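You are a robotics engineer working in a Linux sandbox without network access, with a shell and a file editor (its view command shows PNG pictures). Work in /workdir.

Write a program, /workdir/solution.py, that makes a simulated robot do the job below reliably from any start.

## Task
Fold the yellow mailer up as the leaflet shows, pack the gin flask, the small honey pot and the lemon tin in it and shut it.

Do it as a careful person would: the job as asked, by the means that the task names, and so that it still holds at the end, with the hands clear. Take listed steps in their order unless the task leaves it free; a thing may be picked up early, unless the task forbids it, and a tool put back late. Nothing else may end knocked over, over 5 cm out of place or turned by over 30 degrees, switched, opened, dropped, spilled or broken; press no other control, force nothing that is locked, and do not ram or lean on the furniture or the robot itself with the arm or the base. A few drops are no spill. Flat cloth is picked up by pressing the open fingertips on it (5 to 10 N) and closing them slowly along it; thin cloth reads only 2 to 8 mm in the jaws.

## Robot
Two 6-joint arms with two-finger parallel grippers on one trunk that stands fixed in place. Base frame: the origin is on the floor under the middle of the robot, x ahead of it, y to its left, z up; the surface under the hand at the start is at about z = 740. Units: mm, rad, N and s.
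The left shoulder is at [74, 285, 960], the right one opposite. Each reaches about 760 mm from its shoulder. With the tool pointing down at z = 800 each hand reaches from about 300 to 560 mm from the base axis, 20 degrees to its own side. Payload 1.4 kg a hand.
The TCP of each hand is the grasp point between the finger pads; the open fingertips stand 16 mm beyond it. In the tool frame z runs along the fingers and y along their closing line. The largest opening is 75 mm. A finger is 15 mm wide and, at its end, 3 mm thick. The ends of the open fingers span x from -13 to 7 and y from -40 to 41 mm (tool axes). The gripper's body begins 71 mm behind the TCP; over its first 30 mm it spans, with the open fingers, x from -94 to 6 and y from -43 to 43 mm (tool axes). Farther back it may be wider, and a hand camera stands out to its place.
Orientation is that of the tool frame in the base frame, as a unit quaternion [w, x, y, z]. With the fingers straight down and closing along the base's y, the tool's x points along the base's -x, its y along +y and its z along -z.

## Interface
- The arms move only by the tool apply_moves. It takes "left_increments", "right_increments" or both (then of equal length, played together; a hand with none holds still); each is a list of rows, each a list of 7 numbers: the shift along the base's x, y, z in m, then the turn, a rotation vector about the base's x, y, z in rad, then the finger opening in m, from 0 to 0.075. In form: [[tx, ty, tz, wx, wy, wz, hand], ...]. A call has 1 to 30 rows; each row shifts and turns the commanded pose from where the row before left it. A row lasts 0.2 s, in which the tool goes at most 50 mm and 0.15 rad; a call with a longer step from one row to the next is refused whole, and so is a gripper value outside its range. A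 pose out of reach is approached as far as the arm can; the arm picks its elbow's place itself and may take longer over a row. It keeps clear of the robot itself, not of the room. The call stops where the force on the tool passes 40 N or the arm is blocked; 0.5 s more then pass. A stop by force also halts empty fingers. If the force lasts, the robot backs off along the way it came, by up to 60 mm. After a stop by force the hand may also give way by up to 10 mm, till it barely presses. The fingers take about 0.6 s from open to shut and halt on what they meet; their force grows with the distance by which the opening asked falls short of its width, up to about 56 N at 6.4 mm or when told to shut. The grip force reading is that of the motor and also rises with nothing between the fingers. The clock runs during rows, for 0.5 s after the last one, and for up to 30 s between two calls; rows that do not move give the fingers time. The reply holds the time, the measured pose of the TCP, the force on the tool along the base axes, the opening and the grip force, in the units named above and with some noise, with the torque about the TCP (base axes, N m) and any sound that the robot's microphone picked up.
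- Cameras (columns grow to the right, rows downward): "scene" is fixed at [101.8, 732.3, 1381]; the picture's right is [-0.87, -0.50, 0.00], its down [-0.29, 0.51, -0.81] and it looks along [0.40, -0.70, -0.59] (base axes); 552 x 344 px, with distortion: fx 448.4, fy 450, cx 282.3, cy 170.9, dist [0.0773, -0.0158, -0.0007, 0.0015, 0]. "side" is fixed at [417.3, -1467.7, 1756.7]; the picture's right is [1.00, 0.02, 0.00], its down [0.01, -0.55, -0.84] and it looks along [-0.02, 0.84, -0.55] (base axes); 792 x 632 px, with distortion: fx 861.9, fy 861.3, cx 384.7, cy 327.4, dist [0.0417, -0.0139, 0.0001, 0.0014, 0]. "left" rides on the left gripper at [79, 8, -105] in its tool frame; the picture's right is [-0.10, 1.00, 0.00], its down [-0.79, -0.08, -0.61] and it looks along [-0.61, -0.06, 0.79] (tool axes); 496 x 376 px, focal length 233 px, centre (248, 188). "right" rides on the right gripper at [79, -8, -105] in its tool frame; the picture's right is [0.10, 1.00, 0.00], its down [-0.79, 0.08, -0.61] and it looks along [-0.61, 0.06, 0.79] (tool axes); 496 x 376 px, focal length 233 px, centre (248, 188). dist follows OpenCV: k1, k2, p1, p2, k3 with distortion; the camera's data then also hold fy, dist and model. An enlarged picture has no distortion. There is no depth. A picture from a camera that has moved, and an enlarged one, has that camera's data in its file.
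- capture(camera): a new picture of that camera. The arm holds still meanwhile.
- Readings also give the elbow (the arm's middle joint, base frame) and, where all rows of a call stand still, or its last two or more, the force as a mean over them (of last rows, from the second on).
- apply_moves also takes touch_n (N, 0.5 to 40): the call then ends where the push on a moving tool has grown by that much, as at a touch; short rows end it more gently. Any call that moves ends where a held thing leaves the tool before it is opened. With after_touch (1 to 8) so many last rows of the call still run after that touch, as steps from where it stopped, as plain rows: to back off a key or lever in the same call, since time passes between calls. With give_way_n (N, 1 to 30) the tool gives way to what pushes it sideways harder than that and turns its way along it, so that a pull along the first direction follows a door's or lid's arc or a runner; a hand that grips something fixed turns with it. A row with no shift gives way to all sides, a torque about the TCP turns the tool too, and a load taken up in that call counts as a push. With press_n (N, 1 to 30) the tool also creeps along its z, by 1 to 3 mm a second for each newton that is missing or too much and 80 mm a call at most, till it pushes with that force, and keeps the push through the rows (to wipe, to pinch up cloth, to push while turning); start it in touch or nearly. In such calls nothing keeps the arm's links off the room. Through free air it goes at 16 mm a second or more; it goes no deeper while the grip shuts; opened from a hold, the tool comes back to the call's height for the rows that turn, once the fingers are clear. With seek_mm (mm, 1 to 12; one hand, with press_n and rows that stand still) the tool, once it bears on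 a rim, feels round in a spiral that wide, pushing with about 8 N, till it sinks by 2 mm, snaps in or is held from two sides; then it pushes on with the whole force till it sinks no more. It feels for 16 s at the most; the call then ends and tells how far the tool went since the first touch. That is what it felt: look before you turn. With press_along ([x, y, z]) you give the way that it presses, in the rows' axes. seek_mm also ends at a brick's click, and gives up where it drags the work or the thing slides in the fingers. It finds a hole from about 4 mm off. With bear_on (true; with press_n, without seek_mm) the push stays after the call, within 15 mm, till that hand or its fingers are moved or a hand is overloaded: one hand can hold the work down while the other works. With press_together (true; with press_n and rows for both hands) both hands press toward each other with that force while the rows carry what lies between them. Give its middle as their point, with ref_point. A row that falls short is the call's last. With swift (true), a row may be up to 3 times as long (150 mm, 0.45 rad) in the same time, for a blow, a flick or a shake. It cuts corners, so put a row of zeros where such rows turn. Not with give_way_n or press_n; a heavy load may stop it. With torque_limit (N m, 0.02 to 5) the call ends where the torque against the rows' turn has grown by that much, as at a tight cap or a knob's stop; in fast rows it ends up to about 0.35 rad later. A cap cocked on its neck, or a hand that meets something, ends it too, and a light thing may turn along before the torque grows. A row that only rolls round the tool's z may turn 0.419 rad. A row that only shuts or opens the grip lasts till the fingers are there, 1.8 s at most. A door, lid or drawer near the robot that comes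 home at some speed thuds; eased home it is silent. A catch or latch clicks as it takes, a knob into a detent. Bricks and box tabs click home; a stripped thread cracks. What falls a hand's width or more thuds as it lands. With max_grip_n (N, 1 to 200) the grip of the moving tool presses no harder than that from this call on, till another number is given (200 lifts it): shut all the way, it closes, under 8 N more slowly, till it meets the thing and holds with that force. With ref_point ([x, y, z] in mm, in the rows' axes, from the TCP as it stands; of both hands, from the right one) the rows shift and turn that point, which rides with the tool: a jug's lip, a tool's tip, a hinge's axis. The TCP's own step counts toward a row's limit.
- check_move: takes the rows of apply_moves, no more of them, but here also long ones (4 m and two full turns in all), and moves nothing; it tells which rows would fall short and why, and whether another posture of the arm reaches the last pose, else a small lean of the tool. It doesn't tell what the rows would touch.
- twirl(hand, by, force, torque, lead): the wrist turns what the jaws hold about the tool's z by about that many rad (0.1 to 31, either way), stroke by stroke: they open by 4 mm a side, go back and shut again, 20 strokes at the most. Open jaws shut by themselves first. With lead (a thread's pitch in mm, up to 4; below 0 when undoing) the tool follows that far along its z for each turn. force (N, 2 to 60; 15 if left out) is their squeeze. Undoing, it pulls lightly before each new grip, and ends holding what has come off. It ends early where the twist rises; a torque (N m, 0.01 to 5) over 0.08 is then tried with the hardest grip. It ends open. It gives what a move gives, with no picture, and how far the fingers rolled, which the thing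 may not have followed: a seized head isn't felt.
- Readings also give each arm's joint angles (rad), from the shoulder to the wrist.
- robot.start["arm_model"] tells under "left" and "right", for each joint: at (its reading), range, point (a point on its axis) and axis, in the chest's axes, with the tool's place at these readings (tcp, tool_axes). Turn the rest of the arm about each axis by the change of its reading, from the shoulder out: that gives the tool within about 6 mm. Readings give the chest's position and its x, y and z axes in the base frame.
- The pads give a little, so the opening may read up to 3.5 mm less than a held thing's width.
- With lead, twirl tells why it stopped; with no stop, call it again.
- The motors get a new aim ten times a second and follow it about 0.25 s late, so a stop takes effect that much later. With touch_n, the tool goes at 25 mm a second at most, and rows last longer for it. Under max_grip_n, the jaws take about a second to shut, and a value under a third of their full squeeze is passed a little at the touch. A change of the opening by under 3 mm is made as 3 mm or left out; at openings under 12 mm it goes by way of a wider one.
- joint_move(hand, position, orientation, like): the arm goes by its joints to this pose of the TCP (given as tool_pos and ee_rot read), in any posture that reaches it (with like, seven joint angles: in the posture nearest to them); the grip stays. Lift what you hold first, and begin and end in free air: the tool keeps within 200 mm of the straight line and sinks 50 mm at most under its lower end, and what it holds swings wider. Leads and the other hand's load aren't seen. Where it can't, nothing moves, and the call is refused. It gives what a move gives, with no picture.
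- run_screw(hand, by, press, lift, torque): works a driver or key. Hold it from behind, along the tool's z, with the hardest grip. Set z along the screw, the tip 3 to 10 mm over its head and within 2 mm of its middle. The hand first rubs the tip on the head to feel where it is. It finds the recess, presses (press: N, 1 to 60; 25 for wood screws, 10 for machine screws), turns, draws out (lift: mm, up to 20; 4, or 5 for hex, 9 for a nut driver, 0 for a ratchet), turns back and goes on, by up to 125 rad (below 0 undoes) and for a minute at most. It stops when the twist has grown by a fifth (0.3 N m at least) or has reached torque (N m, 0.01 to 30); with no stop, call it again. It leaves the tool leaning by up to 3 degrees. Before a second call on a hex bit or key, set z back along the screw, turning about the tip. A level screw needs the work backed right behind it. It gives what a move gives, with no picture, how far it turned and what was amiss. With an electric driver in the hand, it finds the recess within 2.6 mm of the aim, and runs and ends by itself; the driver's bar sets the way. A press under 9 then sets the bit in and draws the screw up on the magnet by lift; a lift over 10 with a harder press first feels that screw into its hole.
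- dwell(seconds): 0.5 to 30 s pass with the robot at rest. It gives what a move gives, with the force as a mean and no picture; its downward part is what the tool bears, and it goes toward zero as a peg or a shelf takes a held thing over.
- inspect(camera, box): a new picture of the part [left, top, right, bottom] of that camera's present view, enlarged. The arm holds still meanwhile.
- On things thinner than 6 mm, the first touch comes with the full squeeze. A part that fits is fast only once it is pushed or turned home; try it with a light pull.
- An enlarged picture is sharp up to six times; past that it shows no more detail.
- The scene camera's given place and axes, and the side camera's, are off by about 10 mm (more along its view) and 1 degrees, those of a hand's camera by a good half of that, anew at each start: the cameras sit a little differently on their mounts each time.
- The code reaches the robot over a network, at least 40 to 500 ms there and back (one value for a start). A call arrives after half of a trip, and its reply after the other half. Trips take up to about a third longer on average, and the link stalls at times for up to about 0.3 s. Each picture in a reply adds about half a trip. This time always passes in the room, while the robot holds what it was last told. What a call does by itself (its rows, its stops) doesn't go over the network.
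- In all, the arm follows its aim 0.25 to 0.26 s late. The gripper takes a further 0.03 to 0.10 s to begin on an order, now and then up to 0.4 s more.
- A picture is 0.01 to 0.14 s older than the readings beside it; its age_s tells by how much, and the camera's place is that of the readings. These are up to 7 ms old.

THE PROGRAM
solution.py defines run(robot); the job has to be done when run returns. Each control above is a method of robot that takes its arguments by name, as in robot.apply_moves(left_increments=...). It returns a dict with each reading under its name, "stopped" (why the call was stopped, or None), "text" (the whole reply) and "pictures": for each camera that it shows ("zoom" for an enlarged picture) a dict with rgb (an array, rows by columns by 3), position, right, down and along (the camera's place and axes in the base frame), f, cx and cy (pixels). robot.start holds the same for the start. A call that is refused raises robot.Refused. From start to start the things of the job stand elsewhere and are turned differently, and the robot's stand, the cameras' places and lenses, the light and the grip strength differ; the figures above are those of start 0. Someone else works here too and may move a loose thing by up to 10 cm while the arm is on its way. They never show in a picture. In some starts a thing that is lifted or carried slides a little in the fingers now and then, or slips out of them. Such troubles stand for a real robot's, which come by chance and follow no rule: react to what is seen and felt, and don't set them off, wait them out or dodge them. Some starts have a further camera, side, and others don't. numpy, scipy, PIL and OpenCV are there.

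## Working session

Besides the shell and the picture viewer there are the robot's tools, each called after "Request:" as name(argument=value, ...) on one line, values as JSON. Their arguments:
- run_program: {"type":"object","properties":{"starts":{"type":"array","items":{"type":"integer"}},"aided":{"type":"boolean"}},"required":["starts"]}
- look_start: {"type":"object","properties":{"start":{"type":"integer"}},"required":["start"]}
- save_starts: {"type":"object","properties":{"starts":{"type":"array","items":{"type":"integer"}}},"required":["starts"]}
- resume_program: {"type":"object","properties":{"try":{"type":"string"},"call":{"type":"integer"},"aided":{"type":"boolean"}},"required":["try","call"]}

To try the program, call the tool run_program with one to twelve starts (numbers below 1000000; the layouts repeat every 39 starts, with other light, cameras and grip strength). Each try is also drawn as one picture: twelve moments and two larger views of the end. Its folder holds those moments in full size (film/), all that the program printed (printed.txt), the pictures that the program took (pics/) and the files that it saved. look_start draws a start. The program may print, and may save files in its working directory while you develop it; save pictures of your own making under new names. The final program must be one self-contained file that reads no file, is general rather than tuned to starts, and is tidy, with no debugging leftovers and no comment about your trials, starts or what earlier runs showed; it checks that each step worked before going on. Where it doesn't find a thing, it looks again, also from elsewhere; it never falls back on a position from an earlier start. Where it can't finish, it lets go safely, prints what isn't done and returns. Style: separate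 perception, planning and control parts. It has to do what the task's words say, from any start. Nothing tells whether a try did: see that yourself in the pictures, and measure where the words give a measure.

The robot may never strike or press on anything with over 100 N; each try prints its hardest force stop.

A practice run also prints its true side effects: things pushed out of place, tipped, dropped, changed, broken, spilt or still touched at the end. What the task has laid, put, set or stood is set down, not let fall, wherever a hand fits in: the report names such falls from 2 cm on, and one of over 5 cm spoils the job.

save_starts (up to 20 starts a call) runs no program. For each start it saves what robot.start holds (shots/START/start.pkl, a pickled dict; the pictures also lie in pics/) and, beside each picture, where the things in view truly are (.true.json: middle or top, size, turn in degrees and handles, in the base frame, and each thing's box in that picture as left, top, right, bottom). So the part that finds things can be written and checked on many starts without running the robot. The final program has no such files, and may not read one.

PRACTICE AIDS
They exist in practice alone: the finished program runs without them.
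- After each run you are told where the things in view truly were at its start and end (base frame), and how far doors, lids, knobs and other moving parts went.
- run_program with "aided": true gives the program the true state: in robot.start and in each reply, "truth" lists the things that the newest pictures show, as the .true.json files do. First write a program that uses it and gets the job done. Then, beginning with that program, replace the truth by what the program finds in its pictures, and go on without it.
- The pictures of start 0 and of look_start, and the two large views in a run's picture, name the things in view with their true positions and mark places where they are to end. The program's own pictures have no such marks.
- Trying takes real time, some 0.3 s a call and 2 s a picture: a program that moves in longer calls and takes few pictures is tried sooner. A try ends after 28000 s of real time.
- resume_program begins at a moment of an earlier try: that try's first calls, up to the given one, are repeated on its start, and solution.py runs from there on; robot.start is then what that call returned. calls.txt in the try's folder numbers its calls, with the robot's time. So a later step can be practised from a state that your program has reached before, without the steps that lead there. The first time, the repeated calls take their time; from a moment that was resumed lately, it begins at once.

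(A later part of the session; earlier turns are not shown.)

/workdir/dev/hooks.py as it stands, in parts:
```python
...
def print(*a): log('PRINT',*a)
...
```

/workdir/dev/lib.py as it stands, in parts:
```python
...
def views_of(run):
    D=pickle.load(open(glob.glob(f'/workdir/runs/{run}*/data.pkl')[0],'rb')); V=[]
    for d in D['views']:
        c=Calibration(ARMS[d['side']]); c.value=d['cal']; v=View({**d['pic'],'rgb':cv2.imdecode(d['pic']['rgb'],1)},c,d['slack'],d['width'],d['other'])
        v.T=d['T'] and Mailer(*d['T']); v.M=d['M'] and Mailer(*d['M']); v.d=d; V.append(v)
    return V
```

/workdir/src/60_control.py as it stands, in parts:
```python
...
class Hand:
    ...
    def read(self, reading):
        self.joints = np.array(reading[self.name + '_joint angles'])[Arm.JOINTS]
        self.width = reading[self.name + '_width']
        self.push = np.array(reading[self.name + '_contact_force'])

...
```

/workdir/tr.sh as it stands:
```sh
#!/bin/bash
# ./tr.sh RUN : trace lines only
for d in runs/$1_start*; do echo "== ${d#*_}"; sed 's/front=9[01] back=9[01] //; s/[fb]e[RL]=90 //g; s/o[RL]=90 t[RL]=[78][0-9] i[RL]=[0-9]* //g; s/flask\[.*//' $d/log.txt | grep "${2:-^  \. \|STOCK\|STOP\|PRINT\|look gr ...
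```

Request:
resume_program(try="124_start9", call=565, aided=true)

```text
start 9: the program ran to its end; ended at 1433 s after 56 calls; force stops 0; side effects: none; picture: runs/127_start9/film.png
truly, at the start (base frame, mm): yellow mailer middle [410.0, 96.0, 741.0], turned -109.0 degrees; gin flask middle [415.0, 417.0, 751.0], turned 67.0 degrees; yellow mailer inside top [414.0, 95.0, 743.0], turned -109.0 degrees; small honey pot middle [317.0, -305.0, 756.0], turned -50.0 degrees; lemon tin middle [332.0, -223.0, 749.0], turned 72.0 degrees; yellow mailer front wall middle [332.0, 123.0, 741.0], turned to 0.0 degrees (shut 90.0, open 0.0); yellow mailer left front ear middle [370.0, 230.0, 741.0], turned to -0.0 degrees (shut 90.0, open 0.0); yellow mailer left outer wall middle [450.0, 212.0, 741.0], turned to -0.0 degrees (shut 90.0, open 0.0); yellow mailer left wall top middle [461.0, 242.0, 741.0], turned to 0.0 degrees (shut 90.0, open 0.0); yellow mailer left inner wall middle [471.0, 272.0, 741.0], turned to 0.0 degrees (shut 90.0, open 0.0); yellow mailer back wall middle [489.0, 69.0, 741.0], turned to -0.0 degrees (shut 90.0, open 0.0); yellow mailer right front ear middle [296.0, 15.0, 741.0], turned to -0.0 degrees (shut 90.0, open 0.0); yellow mailer left back ear middle [524.0, 177.0, 741.0], turned to 0.0 degrees (shut 90.0, open 0.0); yellow mailer right inner wall middle [349.0, -80.0, 741.0], turned to 0.0 degrees (shut 90.0, open 0.0); yellow mailer right wall top middle [359.0, -50.0, 741.0], turned to 0.0 degrees (shut 90.0, open 0.0); yellow mailer right outer wall middle [370.0, -20.0, 741.0], turned to -0.0 degrees (shut 90.0, open 0.0)
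truly, at the end (base frame, mm): yellow mailer middle [409.0, -1.0, 741.0], turned -88.0 degrees; gin flask middle [431.0, -12.0, 754.0], turned 1.0 degrees; yellow mailer inside top [413.0, -1.0, 743.0], turned -88.0 degrees; small honey pot middle [384.0, -39.0, 759.0], turned -63.0 degrees; lemon tin middle [385.0, 44.0, 752.0], turned 59.0 degrees; yellow mailer left wall top middle [406.0, 90.0, 800.0], turned to 80.0 degrees (shut 90.0, open 0.0); yellow mailer right wall top middle [411.0, -91.0, 800.0], turned to 80.6 degrees (shut 90.0, open 0.0); yellow mailer left front ear middle [376.0, 89.0, 769.0], turned to 89.5 degrees (shut 90.0, open 0.0); yellow mailer left lid wing middle [407.0, 81.0, 776.0], turned to 91.3 degrees (shut 90.0, open 0.0); yellow mailer left outer wall middle [406.0, 93.0, 771.0], turned to 89.6 degrees (shut 90.0, open 0.0); yellow mailer left inner wall middle [406.0, 86.0, 772.0], turned to 99.2 degrees (shut 90.0, open 0.0); yellow mailer right lid wing middle [412.0, -83.0, 776.0], turned to 89.0 degrees (shut 90.0, open 0.0); yellow mailer right outer wall middle [411.0, -94.0, 771.0], turned to 89.6 degrees (shut 90.0, open 0.0); yellow mailer right inner wall middle [411.0, -87.0, 772.0], turned to 98.6 degrees (shut 90.0, open 0.0); yellow mailer lid middle [409.0, -1.0, 797.0], turned to 91.3 degrees (shut 90.0, open 0.0); yellow mailer front wall middle [354.0, -2.0, 770.0], turned to 89.2 degrees (shut 90.0, open 0.0)
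truly, parts that move: yellow mailer front wall turns from 90 (shut) to 0 (open) degrees: 0 at the start, 0 to 89.7 on the way, 89.2 at the end; yellow mailer left front ear turns from 90 (shut) to 0 (open) degrees: -0 at the start, -0 to 89.5 on the way, 89.5 at the end; yellow mailer left outer wall turns from 90 (shut) to 0 (open) degrees: -0 at the start, -0 to 89.6 on the way, 89.6 at the end; yellow mailer left wall top turns from 90 (shut) to 0 (open) degrees: 0 at the start, 0 to 80 on the way, 80 at the end; yellow mailer left inner wall turns from 90 (shut) to 0 (open) degrees: 0 at the start, 0 to 99.3 on the way, 99.2 at the end; yellow mailer back wall turns from 90 (shut) to 0 (open) degrees: -0 at the start, -0 to 91.3 on the way, 91.2 at the end; yellow mailer right front ear turns from 90 (shut) to 0 (open) degrees: -0 at the start, -0 to -0 on the way, -0 at the end; yellow mailer left back ear turns from 90 (shut) to 0 (open) degrees: 0 at the start, 0 to 0 on the way, 0 at the end
```

Request:
resume_program(try="124_start2", call=625, aided=true)

```text
start 2: the program ran to its end; ended at 1702 s after 54 calls; force stops 0; side effects: none; picture: runs/128_start2/film.png
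truly, at the start (base frame, mm): yellow mailer middle [287.0, -20.0, 741.0], turned -83.0 degrees; gin flask middle [414.0, 304.0, 751.0], turned -98.0 degrees; yellow mailer inside top [291.0, -19.0, 743.0], turned -83.0 degrees; small honey pot middle [298.0, -332.0, 756.0], turned 17.0 degrees; lemon tin middle [546.0, -157.0, 749.0], turned -135.0 degrees; yellow mailer right outer wall middle [301.0, -142.0, 741.0], turned to -0.0 degrees (shut 90.0, open 0.0); yellow mailer right wall top middle [305.0, -174.0, 741.0], turned to 0.0 degrees (shut 90.0, open 0.0); yellow mailer right inner wall middle [309.0, -205.0, 741.0], turned to 0.0 degrees (shut 90.0, open 0.0); yellow mailer right front ear middle [219.0, -142.0, 741.0], turned to -0.0 degrees (shut 90.0, open 0.0); yellow mailer left outer wall middle [272.0, 102.0, 741.0], turned to -0.0 degrees (shut 90.0, open 0.0); yellow mailer left wall top middle [268.0, 134.0, 741.0], turned to 0.0 degrees (shut 90.0, open 0.0); yellow mailer left front ear middle [192.0, 83.0, 741.0], turned to -0.0 degrees (shut 90.0, open 0.0); yellow mailer right back ear middle [381.0, -123.0, 741.0], turned to 0.0 degrees (shut 90.0, open 0.0); yellow mailer left back ear middle [354.0, 103.0, 741.0], turned to 0.0 degrees (shut 90.0, open 0.0); yellow mailer left inner wall middle [264.0, 165.0, 741.0], turned to 0.0 degrees (shut 90.0, open 0.0); yellow mailer front wall middle [205.0, -30.0, 741.0], turned to -0.0 degrees (shut 90.0, open 0.0)
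truly, at the end (base frame, mm): yellow mailer middle [403.0, -13.0, 741.0], turned -93.0 degrees; gin flask middle [429.0, 13.0, 754.0], turned 178.0 degrees; yellow mailer inside top [407.0, -13.0, 743.0], turned -93.0 degrees; small honey pot middle [380.0, 23.0, 759.0], turned -28.0 degrees; lemon tin middle [383.0, -59.0, 752.0], turned -148.0 degrees; yellow mailer left wall top middle [407.0, 77.0, 800.0], turned to 80.7 degrees (shut 90.0, open 0.0); yellow mailer right wall top middle [399.0, -103.0, 800.0], turned to 82.5 degrees (shut 90.0, open 0.0); yellow mailer left front ear middle [377.0, 79.0, 769.0], turned to 89.5 degrees (shut 90.0, open 0.0); yellow mailer right front ear middle [369.0, -101.0, 769.0], turned to 89.5 degrees (shut 90.0, open 0.0); yellow mailer left lid wing middle [408.0, 70.0, 776.0], turned to 89.0 degrees (shut 90.0, open 0.0); yellow mailer left outer wall middle [407.0, 81.0, 771.0], turned to 89.6 degrees (shut 90.0, open 0.0); yellow mailer left inner wall middle [407.0, 74.0, 772.0], turned to 98.5 degrees (shut 90.0, open 0.0); yellow mailer right lid wing middle [400.0, -95.0, 776.0], turned to 89.0 degrees (shut 90.0, open 0.0); yellow mailer right outer wall middle [399.0, -106.0, 771.0], turned to 89.6 degrees (shut 90.0, open 0.0); yellow mailer right inner wall middle [399.0, -99.0, 772.0], turned to 96.8 degrees (shut 90.0, open 0.0); yellow mailer left back ear middle [437.0, 76.0, 769.0], turned to 89.5 degrees (shut 90.0, open 0.0)
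truly, parts that move: yellow mailer right outer wall turns from 90 (shut) to 0 (open) degrees: -0 at the start, -0 to 90.5 on the way, 89.6 at the end; yellow mailer right wall top turns from 90 (shut) to 0 (open) degrees: 0 at the start, 0 to 99.2 on the way, 82.5 at the end; yellow mailer right inner wall turns from 90 (shut) to 0 (open) degrees: 0 at the start, 0 to 107 on the way, 96.8 at the end; yellow mailer right front ear turns from 90 (shut) to 0 (open) degrees: -0 at the start, -0 to 172 on the way, 89.5 at the end; yellow mailer left outer wall turns from 90 (shut) to 0 (open) degrees: -0 at the start, -0 to 90.5 on the way, 89.6 at the end; yellow mailer left wall top turns from 90 (shut) to 0 (open) degrees: 0 at the start, 0 to 99.1 on the way, 80.7 at the end; yellow mailer left front ear turns from 90 (shut) to 0 (open) degrees: -0 at the start, -0 to 172 on the way, 89.5 at the end; yellow mailer right back ear turns from 90 (shut) to 0 (open) degrees: 0 at the start, 0 to 172 on the way, 89.5 at the end
```

```bash
cd /workdir; ./tr.sh 127; ./tr.sh 128
```

```text
== start9
  590 v2 look grip_tuck r q0.95/191 d[-0.9  0.6  0.3] tip[ 0.4  0.1 -0.5] err[-2.8  0.2  1.7] 
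  . 595 grip_tuc r -6,54,195 lag 2,-2,-1 w31.0 box 3,-0,-2 tuck=35 wR=88 wL=92
  . 596 grip_tuc r -6,53,192 lag 2,-4,-3 w37.0  tuck=42
  . 597 grip_tuc r -6,52,188 lag 2,-6,-6 w40.9  tuck=50
  . 598 grip_tuc r -5,50,183 lag 1,-6,-8 w44.8  tuck=59
  . 599 grip_tuc r -5,47,173 lag 1,-4,-7 w44.8  tuck=75
  . 600 grip_tuc r -6,46,166 lag 2,-4,-9 w45.0  tuck=86
  . 601 grip_tuc r -5,47,153 lag 0,-5,-4 w40.1  tuck=109
  . 602 grip_tuc r -5,45,152 lag 1,-5,-7 w34.4  tuck=112
  . 608 lower_li r -5,15,133 lag 0,-2,-3 w34.6 box 4,2,-2 lid=15 tuck=122
  . 609 lower_li r -5,-3,122 lag 1,-0,-4 w34.8  lid=29
  . 610 lower_li r -5,-15,110 lag 1,1,-5 w34.8  lid=41
  . 611 lower_li r -6,-24,98 lag 2,2,-5 w35.0  lid=51
  . 612 lower_li r -6,-31,83 lag 1,4,-4 w35.0  lid=61
  . 613 lower_li r -6,-33,70 lag 1,4,-4 w35.0  lid=70
  . 614 tuck_in r -2,-44,70 lag -2,0,-0 w56.2  lid=74 tuck=102
  . 615 tuck_in r -1,-47,62 lag -3,-1,1 w60.2  lid=84 tuck=95
  . 616 tuck_in r 1,-48,53 lag -5,0,4 w60.2  lid=91 tuck=88
  . 617 tuck_in r -3,-49,109 lag -2,1,-1 w60.2 
 621 v4 STOCK q1.00 [402.  -4. -89.] err[-0.8 -2.1 -0.3]  | lid=91 tuck=88 wR=89 wL=91 
PRINT The mailer is folded, packed and shut.
== start2
  648 v2 look grip_tuck r q0.96/160 d[-0.4 -0.8  1.5] tip[ 0.3  0.8 -0.6] err[-1.4  2.1  0.3] 
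  . 653 grip_tuc r -5,51,195 lag 1,0,-1 w29.2 box 1,-2,-0 tuck=34 wR=88 wL=89
  . 654 grip_tuc r -5,50,193 lag 1,-2,-3 w35.9  tuck=42
  . 655 grip_tuc r -5,50,189 lag 1,-4,-5 w41.1  tuck=50
  . 656 grip_tuc r -4,49,181 lag -0,-5,-5 w44.0  tuck=63
  . 657 grip_tuc r -5,48,174 lag 1,-4,-8 w47.0  tuck=73
  . 658 grip_tuc r -5,46,165 lag 1,-4,-8 w44.0  tuck=86
  . 659 grip_tuc r -5,46,164 lag 1,-4,-15 w40.3 
  . 660 grip_tuc r -5,44,162 lag 1,-4,-18 w34.4  tuck=88
  . 666 lower_li r -3,14,133 lag -1,-1,-3 w34.8 box 2,-1,-2 back=91 lid=15 tuck=121
  . 667 lower_li r -3,-4,122 lag -1,1,-4 w35.1  lid=29
  . 668 lower_li r -3,-17,110 lag -1,3,-4 w35.1  lid=42
  . 669 lower_li r -3,-26,97 lag -1,4,-4 w35.1  lid=52
  . 670 lower_li r -3,-32,80 lag -1,5,-1 w35.1  lid=65 tuck=118
  . 671 lower_li r -3,-34,68 lag -1,5,-2 w35.1  lid=74
  . 672 tuck_in r -0,-44,69 lag -4,0,1 w56.6  lid=77 tuck=100
  . 673 tuck_in r -0,-46,63 lag -4,-1,0 w60.7  lid=85 tuck=94
  . 674 tuck_in r 1,-48,55 lag -5,0,2 w60.7  lid=91 tuck=88 wR=89
  . 675 tuck_in r -1,-50,110 lag -3,2,-2 w60.7 
 679 v4 STOCK q1.00 [405.  -4. -91.] err[-0.8 -0.9  0.3]  | lid=91 tuck=88 wR=89 wL=89 
PRINT The mailer is folded, packed and shut.
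```

```bash
cd /workdir; sed -n 1,75p src/30_mailer.py; ls runs/128_start2/ runs/128_start2/pics | head -40; grep -n "" runs/128_start2/calls.txt | tail -3 | cut -c1-200
```

```text
# ======================================================================================
# Models: the mailer and the things that go in it
# ======================================================================================

CARD = 3.0
ENDS = {RIGHT: 'R', LEFT: 'L'}
LOCKED = {'outer': 90, 'top': 81, 'inner': 99, 'front ear': 90, 'back ear': 90}


def mailer_panels():
    """Each panel of the flat blank: parent, point and axis of its crease, and outline.

    The mailer's frame lies in the middle of its base, x toward the right wall, y toward the lid.
    """
    def whole(half):
        return half + [(-x, y) for x, y in half[::-1]]

    ear = [(90, 57.4), (136, 57.4), (139, 60.8), (139, 93), (114.5, 108), (90, 109.3)]
    wing = [(82, 114), (92, 117), (102.5, 125.3), (129.6, 158.3), (129.6, 192.7), (82, 209.6)]
    tuck = [(76.6, 216.7), (76.6, 249), (75, 256.5), (70.7, 263), (64.2, 267.3), (56.6, 268.8)]
    panels = {
        'base': (None, (0, 0), (1, 0), whole([(93.3, -54), (93.3, 54)])),
        'front': ('base', (0, -54), (-1, 0), whole([(90, -54), (90, -111.2), (10.5, -111.2), (7.4, -103.8), (1, -100.7)])),
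        'back': ('base', (0, 54), (1, 0), whole([(90, 54), (90, 112)])),
        'lid': ('back', (0, 112), (1, 0), whole([(82, 112), (82, 216.7)])),
        'tuck': ('lid', (0, 216.7), (1, 0), whole(tuck))}
    for side, end in ENDS.items():
        for name, parent, crease, outline in (
                ('front ear', 'front', 90, [(x, -y) for x, y in ear]),
                ('back ear', 'back', 90, ear),
                ('outer', 'base', 93.3, [(93.3, -55.2), (151.3, -55.2), (151.3, 55.2), (93.3, 55.2)]),
                ('top', 'outer' + end, 151.3, [(151.3, -51.2), (158.2, -51), (158.2, 51), (151.3, 51.2)]),
                ('inner', 'top' + end, 158.2, [(158.2, -51), (213, -48.3), (213, 48.3), (158.2, 51)]),
                ('wing', 'lid', 82, wing)):
            panels[name + end] = (parent, (side * crease, 0), (0, -side), [(side * x, y) for x, y in outline])
    return {name: (parent, vec(*point, 0), vec(*axis, 0), np.array([(x, y, 0.) for x, y in outline]))
            for name, (parent, point, axis, outline) in panels.items()}


PANELS = mailer_panels()
CREASES = list(PANELS)[1:]
EARS = [name for name in CREASES if 'ear' in name]


def panel_grid(outline):
    """Points spread evenly over a panel."""
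    cells = itertools.product(*(np.arange(a + 6, b, 22) for a, b in zip(outline.min(0)[:2], outline.max(0)[:2])))
    return np.array([(*cell, 0) for cell in cells if cv2.pointPolygonTest(outline[:, :2].astype('f4'), cell, False) > 0])


GRIDS = {name: panel_grid(panel[3]) for name, panel in PANELS.items()}


def lineage(name):
    """The panel and all that it hangs on, down to the base."""
    return [] if name == 'base' else [name] + lineage(PANELS[name][0])


def folded(name, angles):
    """Axes and origin, in the mailer's frame, of a panel's flat coordinates at these crease angles."""
    parent, point, axis, _ = PANELS[name]
    if parent is None:
        return np.eye(3), np.zeros(3)
    turn, origin = folded(parent, angles)
    fold = about(axis, angles.get(name, 0))
    return turn @ fold, origin + turn @ (point - fold @ point)


@dataclass
class Mailer:
    """Where the mailer lies, how far each crease is folded, and at which ends the side wall has clicked home."""
    x: float
    y: float
    yaw: float
runs/128_start2/:
calls.txt
data.pkl
film
film.png
log.txt
pics
printed.txt
s625.pkl
solution.py

runs/128_start2/pics:
684_left.json
684_left.png
687_right.json
687_right.png
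696_left.json
696_left.png
707_right.json
707_right.png
738_right.json
738_right.png
739_left.json
739_left.png
677:677 1701.2 s apply_moves
678:678 1701.5 s capture
679:679 1702.0 s capture
```

```bash
cd /workdir; cat src/72_things.py src/78_pack.py src/70_survey.py; sed -n '/^def grasp_of/,/^class Goal/p' src/50_plan.py; sed -n 1,27p src/50_plan.py
```

```text
# ======================================================================================
# Skills: handling the things
# ======================================================================================

GRIP_FORCE = {'flask': 35, 'pot': 22, 'tin': 22}


def pick(rig, side, name, yaw, pitch):
    """Take a thing from the counter and lift it a little."""
    world, hand = rig.world, rig.hands[side]
    for _ in range(3):
        rig.travel(side, grasp_of(world.things[name], yaw, pitch).back(65))
        if rig.spot(side, name) < 12:
            break
    thing = world.things[name]
    grasp = grasp_of(thing, yaw, pitch)
    rig.move({side: grasp.back(32)}, free=True)
    rig.settle(side)
    rig.keep_clear(side, [grasp.back(distance) for distance in (24, 12, 0)], world.solids(but=name))
    rig.move({side: grasp}, step=12)
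    rig.move({side: Goal(width=0)}, hold=5, max_grip_n=GRIP_FORCE[name])
    rig.require(abs(hand.width + 1 - thing.size[1]) < 4.5, f'the fingers missed the {name}')
    hand.load = Load(world.things.pop(name), *rig.pose(side))
    rig.move({side: hand.goal.moved(20 * Z)}, step=10)


def set_down(rig, side, foot, turn):
    """Carry the held thing low over the counter and set it down with its foot at this place."""
    hand = rig.hands[side]
    load, goal = hand.load, Goal(foot, turn, 0, at=hand.load.foot)
    rig.travel(side, goal.moved(20 * Z))
    rig.settle(side, 3)
    rig.move({side: goal.moved(-Z)}, step=5, hold=1)
    hand.load = None
    rig.move({side: Goal(width=min(OPEN, load.thing.size[1] + 20))}, hold=3)
    rig.move({side: hand.goal.back(55)})


def park(rig, side, name, grip, target, yaw):
    """Move a thing to another place on the counter."""
    pick(rig, side, name, *grip)
    set_down(rig, side, target.foot, grasp_of(target, yaw, grip[1]).turn)
    rig.world.things[name] = target


def put_back(rig, side):
    """Return the held thing to where it was taken from."""
    load = rig.hands[side].load
    set_down(rig, side, load.thing.foot, load.turn)
    rig.world.things[load.thing.name] = load.thing


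# ======================================================================================
# Skills: packing
# ======================================================================================

PACKING_PITCHES = {'flask': (10, 0, 20), 'pot': (21,), 'tin': (26,)}


def stow(stance, turn, way):
    """Lower the held thing into the mailer, its foot along these points, and let go of it."""
    hand, name = stance.hand, stance.hand.load.thing.name
    goals = [Goal(point, turn, 0, at=hand.load.foot) for point in way]
    stance.approach(lambda: goals[0])
    stance.keep_clear(goals, ('lid', 'tuck', 'wing'), fingers=False)
    stance.keep_clear(goals, ('inner', 'top'))
    for goal in goals[1:]:
        stance.move(goal, step=8)
        if stance.lag()[2] < -7:
            stance.move(goals[0], step=10)
            raise Setback(f'the {name} does not get down to the floor of the mailer')
    width, hand.load = hand.load.thing.size[1] + 10, None
    stance.rig.world.packed[name] = vec(way[-1][0] * stance.end, way[-1][1])
    stance.move(Goal(goals[-1].place - stance.lag() * (0.7, 0.7, 0), at=goals[-1].at))
    stance.move(Goal(width=width), hold=3)
    stance.move(stance.now.moved((-0.1 * way[-1][0], -5, 72)), step=15)


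def pack_flask(rig, side, grip):
    """Lay the flask along the middle of the floor, with room beside its cap."""
    rest(rig, -side)
    pick(rig, side, 'flask', *grip)
    x = 18 if grip[0] == 0 else -18
    stow(Stance(rig, side), facing(90, grip[1], -4), [(x, -7, 72), (x, -3, 30), (x, -2, 12), (x, -2, 1)])


def make_room(rig, side, pitch):
    """Put the fingers between the flask and the front wall and spread them, which slides the flask to the back."""
    stance, x = Stance(rig, side), rig.world.packed['flask'][0]
    entry = Goal((1.35 * x * side, -27, 75), facing(90, pitch, 10), 0)
    stance.approach(lambda: entry)
    stance.keep_clear([entry, entry.moved((0, 5, -63), width=30)], ('lid', 'tuck', 'wing', 'inner', 'top'))
    stance.move(entry.moved((0, -9, -43)), entry.moved((0, -9, -63)), step=8)
    blocked = stance.lag()[2] < -7
    if not blocked:
        stance.move(*[entry.moved((0, -9 + 13.5 * share, -63), width=30 * share) for share in np.linspace(0.2, 1, 5)], hold=2)
        rig.world.packed['flask'] = vec(x, 25)
    stance.move(entry.moved((0, -3, -60), width=0), entry, step=12)
    rig.require(not blocked, 'there is no gap before the flask')


def pack_round(rig, side, name, grip):
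    """Stand the pot close before the flask's body, or lay the tin in the nook by its cap: the tuck flap needs room at the front."""
    body = np.sign(rig.world.packed['flask'][0]) * side
    rest(rig, -side)
    pick(rig, side, name, *grip)
    if name == 'pot':
        roll, way = 0, [(35, -24, 72), (35, -27, 36), (35, -27, 14), (35, -24, 4), (35, -18, 0.5)]
    else:
        roll, way = 9 * body, [(-42, -22, 72), (-43, -21, 38), (-44, -21, 16), (-45, -19, 7), (-47, -10, 4)]
    stow(Stance(rig, side), leaning(grip[1], roll), [(x * body, y, z) for x, y, z in way])

# ======================================================================================
# Skills: looking round
# ======================================================================================

def rest(rig, side):
    rig.travel(side, resting(side))


def sweep_counter(rig, yaw=0):
    """Views that together cover the whole counter."""
    views = []
    for side in (LEFT, RIGHT):
        for place, pitch in (((290, 250, 930), -14), ((340, 270, 1000), 26)):
            with contextlib.suppress(Infeasible):
                rig.travel(side, Goal(vec(*place) * [1, -side, 1], tool(side * yaw, pitch), OPEN))
                views.append(rig.view(side))
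    return views


def circle_blank(rig, side):
    """Views of the flat blank from postures as unlike each other as can be."""
    arm, views = ARMS[side], []
    places, turns = viewpoints(arm, rig.world.mailer.centre, attitudes(side, 0, 15), (230, 300))
    q, room = arm.solve(places, turns)
    clear = (places + turns @ arm.camera[0])[:, 0] > TRUNK.half[0] - 40
    q = q[(room > 0.12) & clear & (rig.router(side, OPEN).gaps(q) > 30)]
    stops = [rig.hands[side].q]
    for _ in range(7 * bool(len(q))):
        stops.append(q[norm(q[:, None] - stops).min(1).argmax()])
    del stops[0]
    while stops:
        stop = stops.pop(int(norm(stops - rig.hands[side].q).argmin()))
        with contextlib.suppress(Infeasible):
            rig.travel(side, Goal(*arm.pose(stop), (OPEN, 40)[len(views) % 2]))
            views.append(rig.view(side))
    rest(rig, side)
    return views


def survey(rig):
    """Find the blank, calibrate both arms on it, and find all else on the counter."""
    world = rig.world
    world.fixtures = [leaflet_block(410, -60, 0, 900), Block('unseen', vec(500, 0, TABLE), vec(400, 900, 50))]
    first = [rig.view(side, rig.robot.start['pictures'][name]) for side, name in NAMES.items()]
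    for yaw in (0, 20, -20):
        wide, first = first + sweep_counter(rig, yaw), []
        world.mailer, _ = search_mailer(Mailer(400, 0, 0), wide, (220, 260, 180))
        mailer = calibrate(world.mailer, wide + circle_blank(rig, LEFT) + circle_blank(rig, RIGHT))
        if mailer:
            break
    rig.require(mailer, 'the flat mailer was not found')
    for hand in rig.hands.values():
        hand.rebase(OPEN)
    world.mailer, world.counter = mailer, find_counter(wide)
    leaflet = find_leaflet(mailer, wide) or find_leaflet(mailer, sweep_counter(rig, -20))
    world.fixtures = [Block('wall', vec(world.counter[1] + 100, 0, TABLE), vec(100, 1000, 600))] + [leaflet] * bool(leaflet)
    world.things = find_things(SIZES, wide, world)
    seek_things(rig)


def seek_things(rig):
    """Look all over the counter for the things whose place is not known."""
    world = rig.world
    for yaw in (0, 25, -25):
        if any(name not in world.things for name in world.unpacked()):
            world.things = find_things(world.unpacked(), sweep_counter(rig, yaw), world)


def step_back(rig, side):
    """Bring a hand to its own side of the mailer, where it sees all of it."""
    arm, centre = ARMS[side], rig.world.mailer.centre
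    places, turns = viewpoints(arm, centre + 20 * Z, attitudes(side, 62, 25), (400, 440))
    q, room = arm.solve(places, turns)
    aside = (side * (centre[1] - places[:, 1]) > 130) & ((places + turns @ arm.camera[0])[:, 0] > TRUNK.half[0] - 30)
    for k in np.flatnonzero((room > 0.1) & aside & (rig.router(side, OPEN).gaps(q) > 30))[:4]:
        with contextlib.suppress(Infeasible):
            return rig.travel(side, Goal(places[k], turns[k], OPEN))
    rest(rig, side)


def take_stock(rig):
    """Step back with both hands and see how the mailer and the things stand."""
    world = rig.world
    try:
        step_back(rig, RIGHT)
        step_back(rig, LEFT)
    except Infeasible:
        step_back(rig, LEFT)
        step_back(rig, RIGHT)
    views = [rig.view(side) for side in NAMES]
    for view in views:
        view.discount(world.solids(mailer=False))
    fit = reconstruct(world.mailer, views)
    world.mailer = fit.mailer
    colours = [Colours(view, world) for view in views]
    for name, thing in list(world.things.items()):
        if any(c.misses(thing) for c in colours) and max(c.match(thing)[0] for c in colours) < 0.4:
            del world.things[name]
    seek_things(rig)

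def grasp_of(thing, yaw, pitch):
    """The hand round a thing; for the flask, yaw counts from the way its cap points."""
    flask = thing.name == 'flask'
    middle = thing.foot + about(Z, thing.yaw) @ vec(-7 * flask, 0, thing.size[2] / 2 + 1)
    return Goal(middle, tool(yaw + thing.yaw * flask, pitch), min(OPEN, thing.size[1] + 24), at=-6 * Z)


def grips_of(name, side, pitches):
    yaws = (0, 180) if name == 'flask' else side * vec(15, 45, -15, 75, -45, 105)
    return [(yaw, pitch) for pitch in pitches for yaw in yaws]


class Load:
    """A held thing: where it was taken from, and how it sits in the hand that took it at this pose."""

    def __init__(self, thing, place, turn):
        self.thing, self.turn, self.foot = thing, turn, (thing.foot - place) @ turn * [1, 0, 1]
        counts, inner = np.ceil(thing.size / 20).astype(int), thing.size / 2 - 9
        points = np.array(list(itertools.product(*map(np.linspace, -inner, inner, counts + 1))))
        if thing.name != 'flask':
            points[:, :2] *= np.minimum(inner[0] / np.maximum(norm(points[:, :2]), 1), 1)[:, None]
        block = thing.block()
        self.points = self.foot + (points @ block.turn.T + block.centre - thing.foot) @ turn

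    def spheres(self, place, turn):
        return np.insert(place[..., None, :] + self.points @ np.swapaxes(turn, -1, -2), 3, 9, -1)


def room_for(thing, swept):
    """The gap between a thing and some spheres."""
    return (thing.block().distance(swept[:, :3]) - swept[:, 3]).min(initial=1e3)


def parking_places(world, thing, swept, busy):
    """Free places for a thing, clear of the swept spheres and best well away from the busy point."""
    spots = np.array([(x, y, TABLE) for x in range(230, 600, 25) for y in range(-550, 551, 25)], float)
    spots = spots[world.on_counter(spots, 30 + thing.size[0] / 2)]
    radius = norm(thing.size[:2]) / 2
    spots = spots[clearance(spots[:, None] + 15 * Z, radius, world.solids(but=thing.name)) > 35]
    cost = norm(spots - thing.foot) + np.abs(spots[:, 0] - 380) + 4 * np.maximum(370 - norm(spots[:, :2] - busy), 0)
    for spot in spots[np.argsort(cost)]:
        if (norm(swept[:, :2] - spot[:2]) - swept[:, 3]).min(initial=1e3) > radius + 20:
            yield spot


# ======================================================================================
# Planning: hand poses on the mailer, in its frame and for its right end
# ======================================================================================

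@dataclass
class Goal:

# ======================================================================================
# Planning: what stands where, and free ways between
# ======================================================================================

@dataclass
class World:
    """All that is known about the counter."""
    mailer: Mailer = None
    things: dict = field(default_factory=dict)
    fixtures: list = field(default_factory=list)
    counter: tuple = (150., 900., -700., 700.)
    packed: dict = field(default_factory=dict)

    def unpacked(self):
        return [name for name in SIZES if name not in self.packed]

    def on_counter(self, points, margin):
        front, back, right, left = self.counter
        x, y = points[..., 0], points[..., 1]
        return (x > front + margin) & (x < back - margin) & (y > right + margin) & (y < left - margin)

    def solids(self, mailer=True, but=None):
        blocks = self.fixtures + [thing.block() for name, thing in self.things.items() if name != but]
        return blocks + (self.mailer.blocks() if mailer and self.mailer else [])
```

```bash
cd /workdir; cat src/45_find.py; sed -n '75,164p' src/30_mailer.py
```

```text
# ======================================================================================
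# Perception: the counter, the leaflet and the things to pack
# ======================================================================================

def find_counter(views):
    """The counter's front and back (x) and its right and left ends (y), where the bright top stops."""
    xs, ys = np.arange(110, 930, 3.), np.arange(-720, 720, 3.)
    points = np.dstack([*np.meshgrid(xs, ys), np.full((len(ys), len(xs)), TABLE)])
    light, total = 0, 1e-9
    for view in views:
        pixels = view.project(points)
        weight = sample(view.seen, pixels) * (view.depth(points) > 50) * unit(view.place - points)[..., 2] ** 8
        light, total = light + weight * sample(view.light, pixels), total + weight
    light = np.ma.masked_array(light / total, total < 1e-3)

    def rise(profile, places, allowed):
        """Where the profile first gets bright; without a clear step, the first place that was seen."""
        seen = ~np.ma.getmaskarray(profile)
        profile = np.interp(np.arange(len(places)), np.flatnonzero(seen), profile[seen])
        steps = np.convolve(np.sqrt(profile), [1, 1, 1, 0, 0, 0, -1, -1, -1], 'same')
        steps = np.where(allowed, np.pad(steps[5:-5], 5), 0)
        return places[steps.argmax() if steps.max() > 4.5 else seen.argmax()]

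    front = max(TRUNK.half[0], rise(np.ma.median(light[np.abs(ys) < 400], 0), xs, (xs > 140) & (xs < 400)))
    back = rise(np.ma.median(light[(ys > -450) & (ys < -50)], 0)[::-1], xs[::-1], np.abs(xs[::-1] - front - 530) < 70)
    across = np.ma.median(light[:, (xs > front + 50) & (xs < front + 200)], 1)
    return front, min(back, front + 545), rise(across, ys, ys < -420), rise(across[::-1], ys[::-1], ys[::-1] > 420)


def find_leaflet(mailer, views):
    """The leaflet, by the row of three yellow boxes along its foot."""
    figures = [(u, w, 1) for u in range(22, 130, 13) for w in (21, 36, 61, 76)]
    figures += [(middle + u, w, 1) for middle in (210, 346) for u in (-42, -21, 0, 21, 42) for w in (42, 58)]
    figures += [(u, w, -1) for u in (-6, 4, 145, 279) for w in (20, 35, 50, 65, 80)]
    figures += [(u, w, -1) for u in range(15, 400, 25) for w in (-6, 5, 96)]
    figures = np.array(figures, float)
    points = np.column_stack([figures[:, 1] * sin(36), figures[:, 0], TABLE + figures[:, 1] * cos(36)])
    views = [copy.copy(view) for view in views]
    for view in views:
        view.evidence = (view.evidence + 0.3 * view.seen) * (1 - view.silhouette(mailer.outlines()))
    pose, score = best_pose(points, figures[:, 2] / len(figures), views, vec(570, 130, 0), vec(190, 220, 24))
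    return leaflet_block(*pose) if score > 0.35 else None


def coloured_parts(thing):
    """Corners of the convex parts of a thing that stand out from the counter by their colour."""
    if thing.name == 'flask':
        body = [(x, y, z) for x, half in ((-54, 23), (-50, 27), (31, 27), (36, 21)) for y in (-half, half) for z in (3, 21)]
        parts = [body, [(x, y, z) for x in (36, 54) for y in (-9, 9) for z in (4, 19)]]
    else:
        radius, heights = (20.5, (2, 33)) if thing.name == 'pot' else (23.5, (19,))
        parts = [[(radius * cos(a), radius * sin(a), z) for a in range(0, 360, 20) for z in heights]]
    return [thing.foot + np.array(part) @ about(Z, thing.yaw).T for part in parts]


class Colours:
    """The blue and the yellow patches of a view that belong neither to the mailer nor to the leaflet."""

    def __init__(self, view, world):
        self.view = view
        known = cv2.dilate(view.silhouette(world.mailer.outlines()) | view.cover(world.fixtures), np.ones((5, 5), 'u1'))
        ground = view.lift(np.dstack(np.meshgrid(*map(np.arange, view.light.shape[::-1]))), TABLE + 10)
        counter = world.on_counter(ground, -12) * view.seen
        self.open = counter * (1 - known)
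        warmth = view.tint / (view.rgb.max(2) + 12)
        plain = warmth[(self.open > 0) & (view.light > 60)]
        warmth = warmth - (np.median(plain) if len(plain) > 500 else 0)
        cool = np.clip((-warmth - 0.09) * 25, -1, 1)
        blue = cv2.morphologyEx(((cool > 0) * counter).astype('u1'), cv2.MORPH_CLOSE, np.ones((3, 3), 'u1'))
        for contour in cv2.findContours(blue, cv2.RETR_EXTERNAL, cv2.CHAIN_APPROX_SIMPLE)[0]:
            cv2.drawContours(blue, [contour], 0, 1, -1)
        cool = np.maximum(cool, 2 * cv2.erode(blue, np.ones((3, 3), 'u1')).astype('f4') - 1)
        self.maps = {True: cool * counter, False: np.clip((warmth - 0.16) * 12, -1, 1) * self.open}

    def candidates(self, name):
        """A thing at each patch of its colour that is large enough."""
        view, size = self.view, SIZES[name]
        _, labels, stats, middles = cv2.connectedComponentsWithStats((self.maps[name == 'flask'] > 0.3).astype('u1'))
        for label in np.flatnonzero(stats[1:, cv2.CC_STAT_AREA] > 40) + 1:
            place = view.lift(middles[label], TABLE + 0.8 * size[2])
            if 0.2 < stats[label, cv2.CC_STAT_AREA] * (view.depth(place) / view.focal) ** 2 / size[0] / size[1] < 3:
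                spread = view.lift(np.argwhere(labels == label)[:, ::-1], TABLE + size[2])[:, :2]
                yaw = bearing(*np.linalg.eigh(np.cov(spread.T))[1][:, 1])
                for turn in (0, 180)[:1 + (name == 'flask')]:
                    yield Thing(name, place[0], place[1], yaw + turn)

    def misses(self, thing):
        """Whether the view shows the thing's place clearly, and it is not there."""
        pixels = self.view.project(np.vstack(coloured_parts(thing)))
        return self.view.depth(thing.foot) > 60 and sample(self.open, pixels).mean() > 0.9 and self.match(thing)[0] < 0.1

    def match(self, thing):
        """How much of the thing's outline holds its colour, from -1 to 1; and that in mm2."""
        parts = [self.view.project(part) for part in coloured_parts(thing)]
        depth = self.view.depth(thing.foot)
        low = np.floor(np.vstack(parts).min(0)).astype(int) - 1
        size = np.ceil(np.vstack(parts).max(0)).astype(int) + 2 - low
        if depth < 60 or size.max() > 400:
            return np.zeros(2)
        mask = np.zeros(size[::-1] * 3, 'u1')
        for part in parts:
            fill(mask, cv2.convexHull(((part - low) * 3 + 1).astype('f4'))[:, 0])
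        mask = cv2.resize(mask.astype('f4'), tuple(size), interpolation=cv2.INTER_AREA)
        patch = cv2.warpAffine(self.maps[thing.name == 'flask'], np.c_[np.eye(2), -low], tuple(size), flags=cv2.INTER_NEAREST)
        return (mask * patch).sum() * vec(1 / max(mask.sum(), 1), (depth / self.view.focal) ** 2)


def polish(thing, colours):
    """Shift a thing until it matches the colours best."""
    def score(candidate):
        return sum(colour.match(candidate)[0] for colour in colours)

    best = score(thing)
    for step in (5, 2.5, 1, 0.4):
        for _ in range(6):
            moves = [replace(thing, **{key: getattr(thing, key) + sign * step})
                     for key in POSE[:2 + (thing.name == 'flask')] for sign in (1, -1)]
            values = [score(move) for move in moves]
            if max(values) <= best:
                break
            best, thing = max(values), moves[int(np.argmax(values))]
    return thing


def find_things(names, views, world):
    """The named things, as far as the views show them."""
    colours = [Colours(view, world) for view in views]
    options = []
    for name in names:
        distinct = []
        for thing in (thing for colour in colours for thing in colour.candidates(name)):
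            if all(norm(thing.foot - other.foot) > 20 or name == 'flask' and abs(wrap(thing.yaw - other.yaw)) > 40
                   for other in distinct):
                distinct.append(thing)
        distinct = sorted(distinct, key=lambda thing: -sum(max(colour.match(thing)[0], 0) for colour in colours))[:4]
        rated = [(0, None)]
        for thing in distinct:
            seeing = [colour for colour in colours if colour.match(thing)[0] > 0.05]
            thing = polish(thing, seeing)
            matches = np.array([colour.match(thing) for colour in colours])
            if matches[:, 0].max() > 0.4:
                rated.append((np.maximum(matches[:, 1], 0.2 * matches[:, 1]).sum(), thing))
        options.append(rated)
    apart = [choice for choice in itertools.product(*options)
             if all(a is None or b is None or norm(a.foot - b.foot) > 32 for (_, a), (_, b) in itertools.combinations(choice, 2))]
    best = max(apart, key=lambda choice: sum(score for score, _ in choice))
    return {thing.name: thing for _, thing in best if thing}

    yaw: float
    angles: dict = field(default_factory=lambda: dict.fromkeys(CREASES, 0.))
    locked: tuple = ()

    @property
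    def centre(self):
        return vec(self.x, self.y, TABLE + CARD / 2)

    @property
    def turn(self):
        return about(Z, self.yaw)

    @property
    def pose(self):
        return vec(self.x, self.y, self.yaw)

    def at(self, x, y, yaw):
        return replace(self, x=x, y=y, yaw=yaw, angles=dict(self.angles))

    def bent(self, angles):
        return replace(self, angles={**self.angles, **angles})

    def held(self):
        """The creases that no longer change, and their angles: those that the locked sides hold, and folded wings."""
        held = {name + ENDS[end]: angle for end in self.locked for name, angle in LOCKED.items()}
        if len(self.locked) == 2:
            held.update({'wing' + mark: 92 for mark in ENDS.values() if self.angles['wing' + mark] > 72}, front=89.5, back=89.5)
        return held

    def local(self, points):
        return (points - self.centre) @ self.turn

    def frames(self):
        """Axes and origin of every panel's flat coordinates in the base frame."""
        frames = {'base': (self.turn, self.centre)}
        for name in CREASES:
            parent, point, axis, _ = PANELS[name]
            turn, origin = frames[parent]
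            fold = about(axis, self.angles[name])
            frames[name] = turn @ fold, origin + turn @ (point - fold @ point)
        return frames

    def outlines(self):
        return [PANELS[name][3] @ turn.T + origin for name, (turn, origin) in self.frames().items()]

    def grid(self):
        return np.vstack([GRIDS[name] @ turn.T + origin for name, (turn, origin) in self.frames().items()])

    def rim(self):
        """Points round all panels, for keeping the card clear of other things."""
        return np.vstack([np.vstack([o, (o + np.roll(o, 1, 0)) / 2]) for o in self.outlines()] + [self.grid()])

    def blocks(self):
        blocks = []
        for name, (turn, origin) in self.frames().items():
            low, high = PANELS[name][3].min(0), PANELS[name][3].max(0)
            blocks.append(Block(name, origin + turn @ (low + high) / 2, (high - low + CARD * Z) / 2, turn))
        return blocks


SIZES = {'flask': vec(108, 54, 23), 'pot': vec(41, 41, 33), 'tin': vec(52, 52, 19)}


@dataclass
class Thing:
    """One of the things to pack, by the middle of its foot; the flask's cap points along its yaw."""
    name: str
    x: float
    y: float
    yaw: float = 0.
    floor: float = TABLE

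    @property
    def foot(self):
        return vec(self.x, self.y, self.floor)

    @property
    def size(self):
        return SIZES[self.name]

    def block(self):
        return Block(self.name, self.foot + self.size[2] / 2 * Z, self.size / 2, about(Z, self.yaw))


def leaflet_block(x, y, yaw, width=420):
    """The leaning leaflet and its prop, by the corner on the counter at the robot's right."""
    turn = about(Z, yaw) @ about(Y, 36)
    half = vec(70, width / 2, 165)
    return Block('leaflet', vec(x, y, TABLE) + turn @ half, half, turn)
```

```bash
cd /workdir; cat dev/show.py | head -30; cat dev/lib.py | head -30; grep -h "STOCK\|DO " runs/124_start9/log.txt | tail -22 | cut -c1-130; grep -h "held thing" runs/12[0-4]*/log.txt | cut -c1-150 | awk '{$1="";print}' | sed 's/:[0-9]*//g' | sort | uniq -c | sort -rn | head
```

```text
# show.py run k i j ... : views with the true (t) or believed (m) outline or none (n)
exec(open('/workdir/dev/lib.py').read())
V=views_of(sys.argv[1]); k=float(sys.argv[2][1:]); I=list(map(int,sys.argv[3:]))
sheet([draw(V[i],{'t':V[i].T,'m':V[i].M,'n':None}[sys.argv[2][0]],k) for i in I],min(len(I),int(1500//(496*k))))
import glob,pickle,json,time,sys
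exec(''.join(open(f).read() for f in sorted(glob.glob('/workdir/src/*.py'))))
np.set_printoptions(precision=1,suppress=True,linewidth=220)
def start(k): return pickle.load(open(f'/workdir/shots/{k%39}/start.pkl','rb'))
def truths(k):
    T={}
    for f in glob.glob(f'/workdir/shots/{k%39}/pics/*.true.json'): T.update({t['name']:t for t in json.load(open(f))['things']})
    return T
class Fake:
    """perfect robot without pictures"""
    class Refused(Exception): pass
    def __init__(s,k): s.start=start(k); s.r=dict(s.start); s.rows=0
    def apply_moves(s,**kw):
        for side,h in NAMES.items():
            if h+'_increments' in kw:
                A=ARMS[side]; p,R=A.pose(np.array(s.r[h+'_joint angles'])[A.JOINTS]); p=p-16*R[:,2]
                for r in kw[h+'_increments']: p=p+1000*np.array(r[:3]); R=rotation_of(np.array(r[3:6]))@R; s.rows+=1
                s.r[h+'_joint angles']=np.insert(A.solve(p+16*R[:,2],R)[0],2,0); s.r[h+'_width']=r[6]*1000
        return s.r
    def capture(s,camera): return s.start
exec(open('/workdir/dev/truth.py').read())
def load(run):
    D=pickle.load(open(glob.glob(f'/workdir/runs/{run}/data.pkl')[0],'rb')); C={s:Calibration(ARMS[s]) for s in NAMES}
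    for v in D['views']:
        if 'slack' not in v:
            q=View(v['pic'],C[v['side']],0,75,v['other']).q; m=min((m for m in D['moves'] if m[0]==NAMES[v['side']]),key=lambda m:norm(m[2]-q)); v['slack']=m[3]*(norm(m[2]-q)<.02)
    return D,C,[View(v['pic'],C[v['side']],v['slack'],v['width'],v['other']) for v in D['views']]
def calibrated(k):
    D,C,V=load(f'094_start{k}'); m,c,n=pickle.load(open('/workdir/dev/cal094.pkl','rb'))[k]; M=Mailer(*m); T=true_mailer(D['views'][-1]['truth'],True)
    for s in C: C[s].value=c[s]
383 DO slide_by_side s=-1 e=-1 p=46 p=[ 395.    0. -120.] 0.2s
 401 v85 STOCK q0.97 [ 395.   -1. -118.] err[ 0.3 -1.7  0.9]  | lid=-1 tuck=-0 wR=0 wL=-0 flask[13. 22. 12.]y-179
401 DO pack_round s=1 n=pot g=[15. 21.] 0.1s
 430 v89 STOCK q0.97 [ 395.   -2. -118.] err[-0.2 -1.9  0.7]  | lid=-1 tuck=-0 wR=0 wL=-0 flask[12. 24. 12.]y-178 pot[ 37. -22.  1
430 DO pack_round s=1 n=tin g=[15. 26.] 0.1s
 458 v93 STOCK q0.97 [ 397.   -1. -119.] err[-0.2 -2.2  0.6]  | lid=-1 tuck=-0 wR=0 wL=-0 flask[11. 26. 12.]y179 pot[ 38. -23.  18
458 DO slide_by_side s=-1 e=-1 p=46 p=[402.   0. -90.] 0.1s
 477 v97 STOCK q0.96 [402.  -3. -90.] err[-0.9 -1.1  0.4]  | lid=-1 tuck=-0 wR=0 wL=-0 flask[12. 26. 12.]y180 pot[ 38. -22.  18.] 
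477 DO twist_wings  0.1s
 496 v101 STOCK q0.97 [403.  -4. -90.] err[-0.8 -2.   0.3] wR=46/40 wL=47/40 | lid=-1 tuck=-0 wR=40 wL=40 flask[11. 24. 12.]y180 p
496 DO twist_tuck s=1 0.1s
 520 v105 STOCK q0.93 [404.  -2. -88.] err[-0.1 -1.3  0.1] wR=47/40 wL=48/40 | lid=0 tuck=44 wR=40 wL=40 flask[12. 21. 12.]y179 po
520 DO fold_wing s=1 0.1s
 544 v109 STOCK q0.95 [402.  -0. -89.] err[-0.3 -1.3  0.2]  | lid=-1 tuck=35 wR=92 wL=40 flask[12. 22. 12.]y-180 pot[ 39. -26.  18
544 DO fold_wing s=-1 0.1s
 565 v113 STOCK q0.96 [401.  -1. -88.] err[-0.9 -1.1  0.2]  | lid=-1 tuck=33 wR=92 wL=92 flask[12. 22. 12.]y180 pot[ 38. -25.  18.
565 DO shut_lid s=1 s=32 t=14 0.2s
 619 v118 STOCK q0.98 [360. -12. -88.] err[-1.5 -1.5 -0.2]  | lid=20 tuck=78 wR=88 wL=91 flask[13. 20. 12.]y-180 pot[ 40. -28.  18
 629 v120 STOCK q0.98 [359. -13. -88.] err[-0.5 -1.9 -0.1]  | lid=20 tuck=78 wR=88 wL=91 flask[13. 20. 12.]y-180 pot[ 40. -28.  18
 639 v122 STOCK q0.99 [359. -13. -88.] err[-0.6 -2.  -0. ]  | lid=20 tuck=78 wR=88 wL=91 flask[13. 20. 12.]y-180 pot[ 40. -28.  18
 649 v124 STOCK q0.99 [359. -13. -88.] err[-0.5 -2.1 -0.1]  | lid=20 tuck=78 wR=88 wL=91 flask[13. 20. 12.]y-180 pot[ 40. -28.  18
 659 v126 STOCK q0.99 [359. -13. -88.] err[-0.8 -1.9 -0. ]  | lid=20 tuck=78 wR=88 wL=91 flask[13. 20. 12.]y-180 pot[ 40. -28.  18
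      4  STOP in row 2 (right hand) the held thing left the tool; the commanded [] squeeze_side<roll_side<lock_first_side
      4  STOP in row 2 (left hand) the held thing left the tool; the commanded p [] squeeze_side<roll_side<lock_second_side
      1  STOP in row 3 (right hand) the held thing left the tool; the commanded [] squeeze_side<roll_side<lock_first_side
      1  STOP in row 1 (left hand) the held thing left the tool; the commanded p [] squeeze_side<roll_side<lock_second_side
```

```bash
cd /workdir; python3 dev/show.py 124_start9 n1 83 84 85 87 88 89 91 92 93; python3 - <<'E'
exec(open('/workdir/dev/lib.py').read())
V=views_of('124_start9')
for i in range(78,95): print(i,V[i].rec['who'][:50] if hasattr(V[i],'rec') else [k for k in vars(V[i])][:30])
E
```

```text
78 ['calibration', 'width', 'focal', 'middle', 'q', 'nudge', 'tip', 'hand', 'place', 'turn', 'twists', 'rgb', 'light', 'tint', 'yellow', 'obstacles', 'seen', 'evidence', 'T', 'M', 'd']
79 ['calibration', 'width', 'focal', 'middle', 'q', 'nudge', 'tip', 'hand', 'place', 'turn', 'twists', 'rgb', 'light', 'tint', 'yellow', 'obstacles', 'seen', 'evidence', 'T', 'M', 'd']
80 ['calibration', 'width', 'focal', 'middle', 'q', 'nudge', 'tip', 'hand', 'place', 'turn', 'twists', 'rgb', 'light', 'tint', 'yellow', 'obstacles', 'seen', 'evidence', 'T', 'M', 'd']
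81 ['calibration', 'width', 'focal', 'middle', 'q', 'nudge', 'tip', 'hand', 'place', 'turn', 'twists', 'rgb', 'light', 'tint', 'yellow', 'obstacles', 'seen', 'evidence', 'T', 'M', 'd']
82 ['calibration', 'width', 'focal', 'middle', 'q', 'nudge', 'tip', 'hand', 'place', 'turn', 'twists', 'rgb', 'light', 'tint', 'yellow', 'obstacles', 'seen', 'evidence', 'T', 'M', 'd']
83 ['calibration', 'width', 'focal', 'middle', 'q', 'nudge', 'tip', 'hand', 'place', 'turn', 'twists', 'rgb', 'light', 'tint', 'yellow', 'obstacles', 'seen', 'evidence', 'T', 'M', 'd']
84 ['calibration', 'width', 'focal', 'middle', 'q', 'nudge', 'tip', 'hand', 'place', 'turn', 'twists', 'rgb', 'light', 'tint', 'yellow', 'obstacles', 'seen', 'evidence', 'T', 'M', 'd']
85 ['calibration', 'width', 'focal', 'middle', 'q', 'nudge', 'tip', 'hand', 'place', 'turn', 'twists', 'rgb', 'light', 'tint', 'yellow', 'obstacles', 'seen', 'evidence', 'T', 'M', 'd']
86 ['calibration', 'width', 'focal', 'middle', 'q', 'nudge', 'tip', 'hand', 'place', 'turn', 'twists', 'rgb', 'light', 'tint', 'yellow', 'obstacles', 'seen', 'evidence', 'T', 'M', 'd']
87 ['calibration', 'width', 'focal', 'middle', 'q', 'nudge', 'tip', 'hand', 'place', 'turn', 'twists', 'rgb', 'light', 'tint', 'yellow', 'obstacles', 'seen', 'evidence', 'T', 'M', 'd']
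88 ['calibration', 'width', 'focal', 'middle', 'q', 'nudge', 'tip', 'hand', 'place', 'turn', 'twists', 'rgb', 'light', 'tint', 'yellow', 'obstacles', 'seen', 'evidence', 'T', 'M', 'd']
89 ['calibration', 'width', 'focal', 'middle', 'q', 'nudge', 'tip', 'hand', 'place', 'turn', 'twists', 'rgb', 'light', 'tint', 'yellow', 'obstacles', 'seen', 'evidence', 'T', 'M', 'd']
90 ['calibration', 'width', 'focal', 'middle', 'q', 'nudge', 'tip', 'hand', 'place', 'turn', 'twists', 'rgb', 'light', 'tint', 'yellow', 'obstacles', 'seen', 'evidence', 'T', 'M', 'd']
91 ['calibration', 'width', 'focal', 'middle', 'q', 'nudge', 'tip', 'hand', 'place', 'turn', 'twists', 'rgb', 'light', 'tint', 'yellow', 'obstacles', 'seen', 'evidence', 'T', 'M', 'd']
92 ['calibration', 'width', 'focal', 'middle', 'q', 'nudge', 'tip', 'hand', 'place', 'turn', 'twists', 'rgb', 'light', 'tint', 'yellow', 'obstacles', 'seen', 'evidence', 'T', 'M', 'd']
93 ['calibration', 'width', 'focal', 'middle', 'q', 'nudge', 'tip', 'hand', 'place', 'turn', 'twists', 'rgb', 'light', 'tint', 'yellow', 'obstacles', 'seen', 'evidence', 'T', 'M', 'd']
94 ['calibration', 'width', 'focal', 'middle', 'q', 'nudge', 'tip', 'hand', 'place', 'turn', 'twists', 'rgb', 'light', 'tint', 'yellow', 'obstacles', 'seen', 'evidence', 'T', 'M', 'd']
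```

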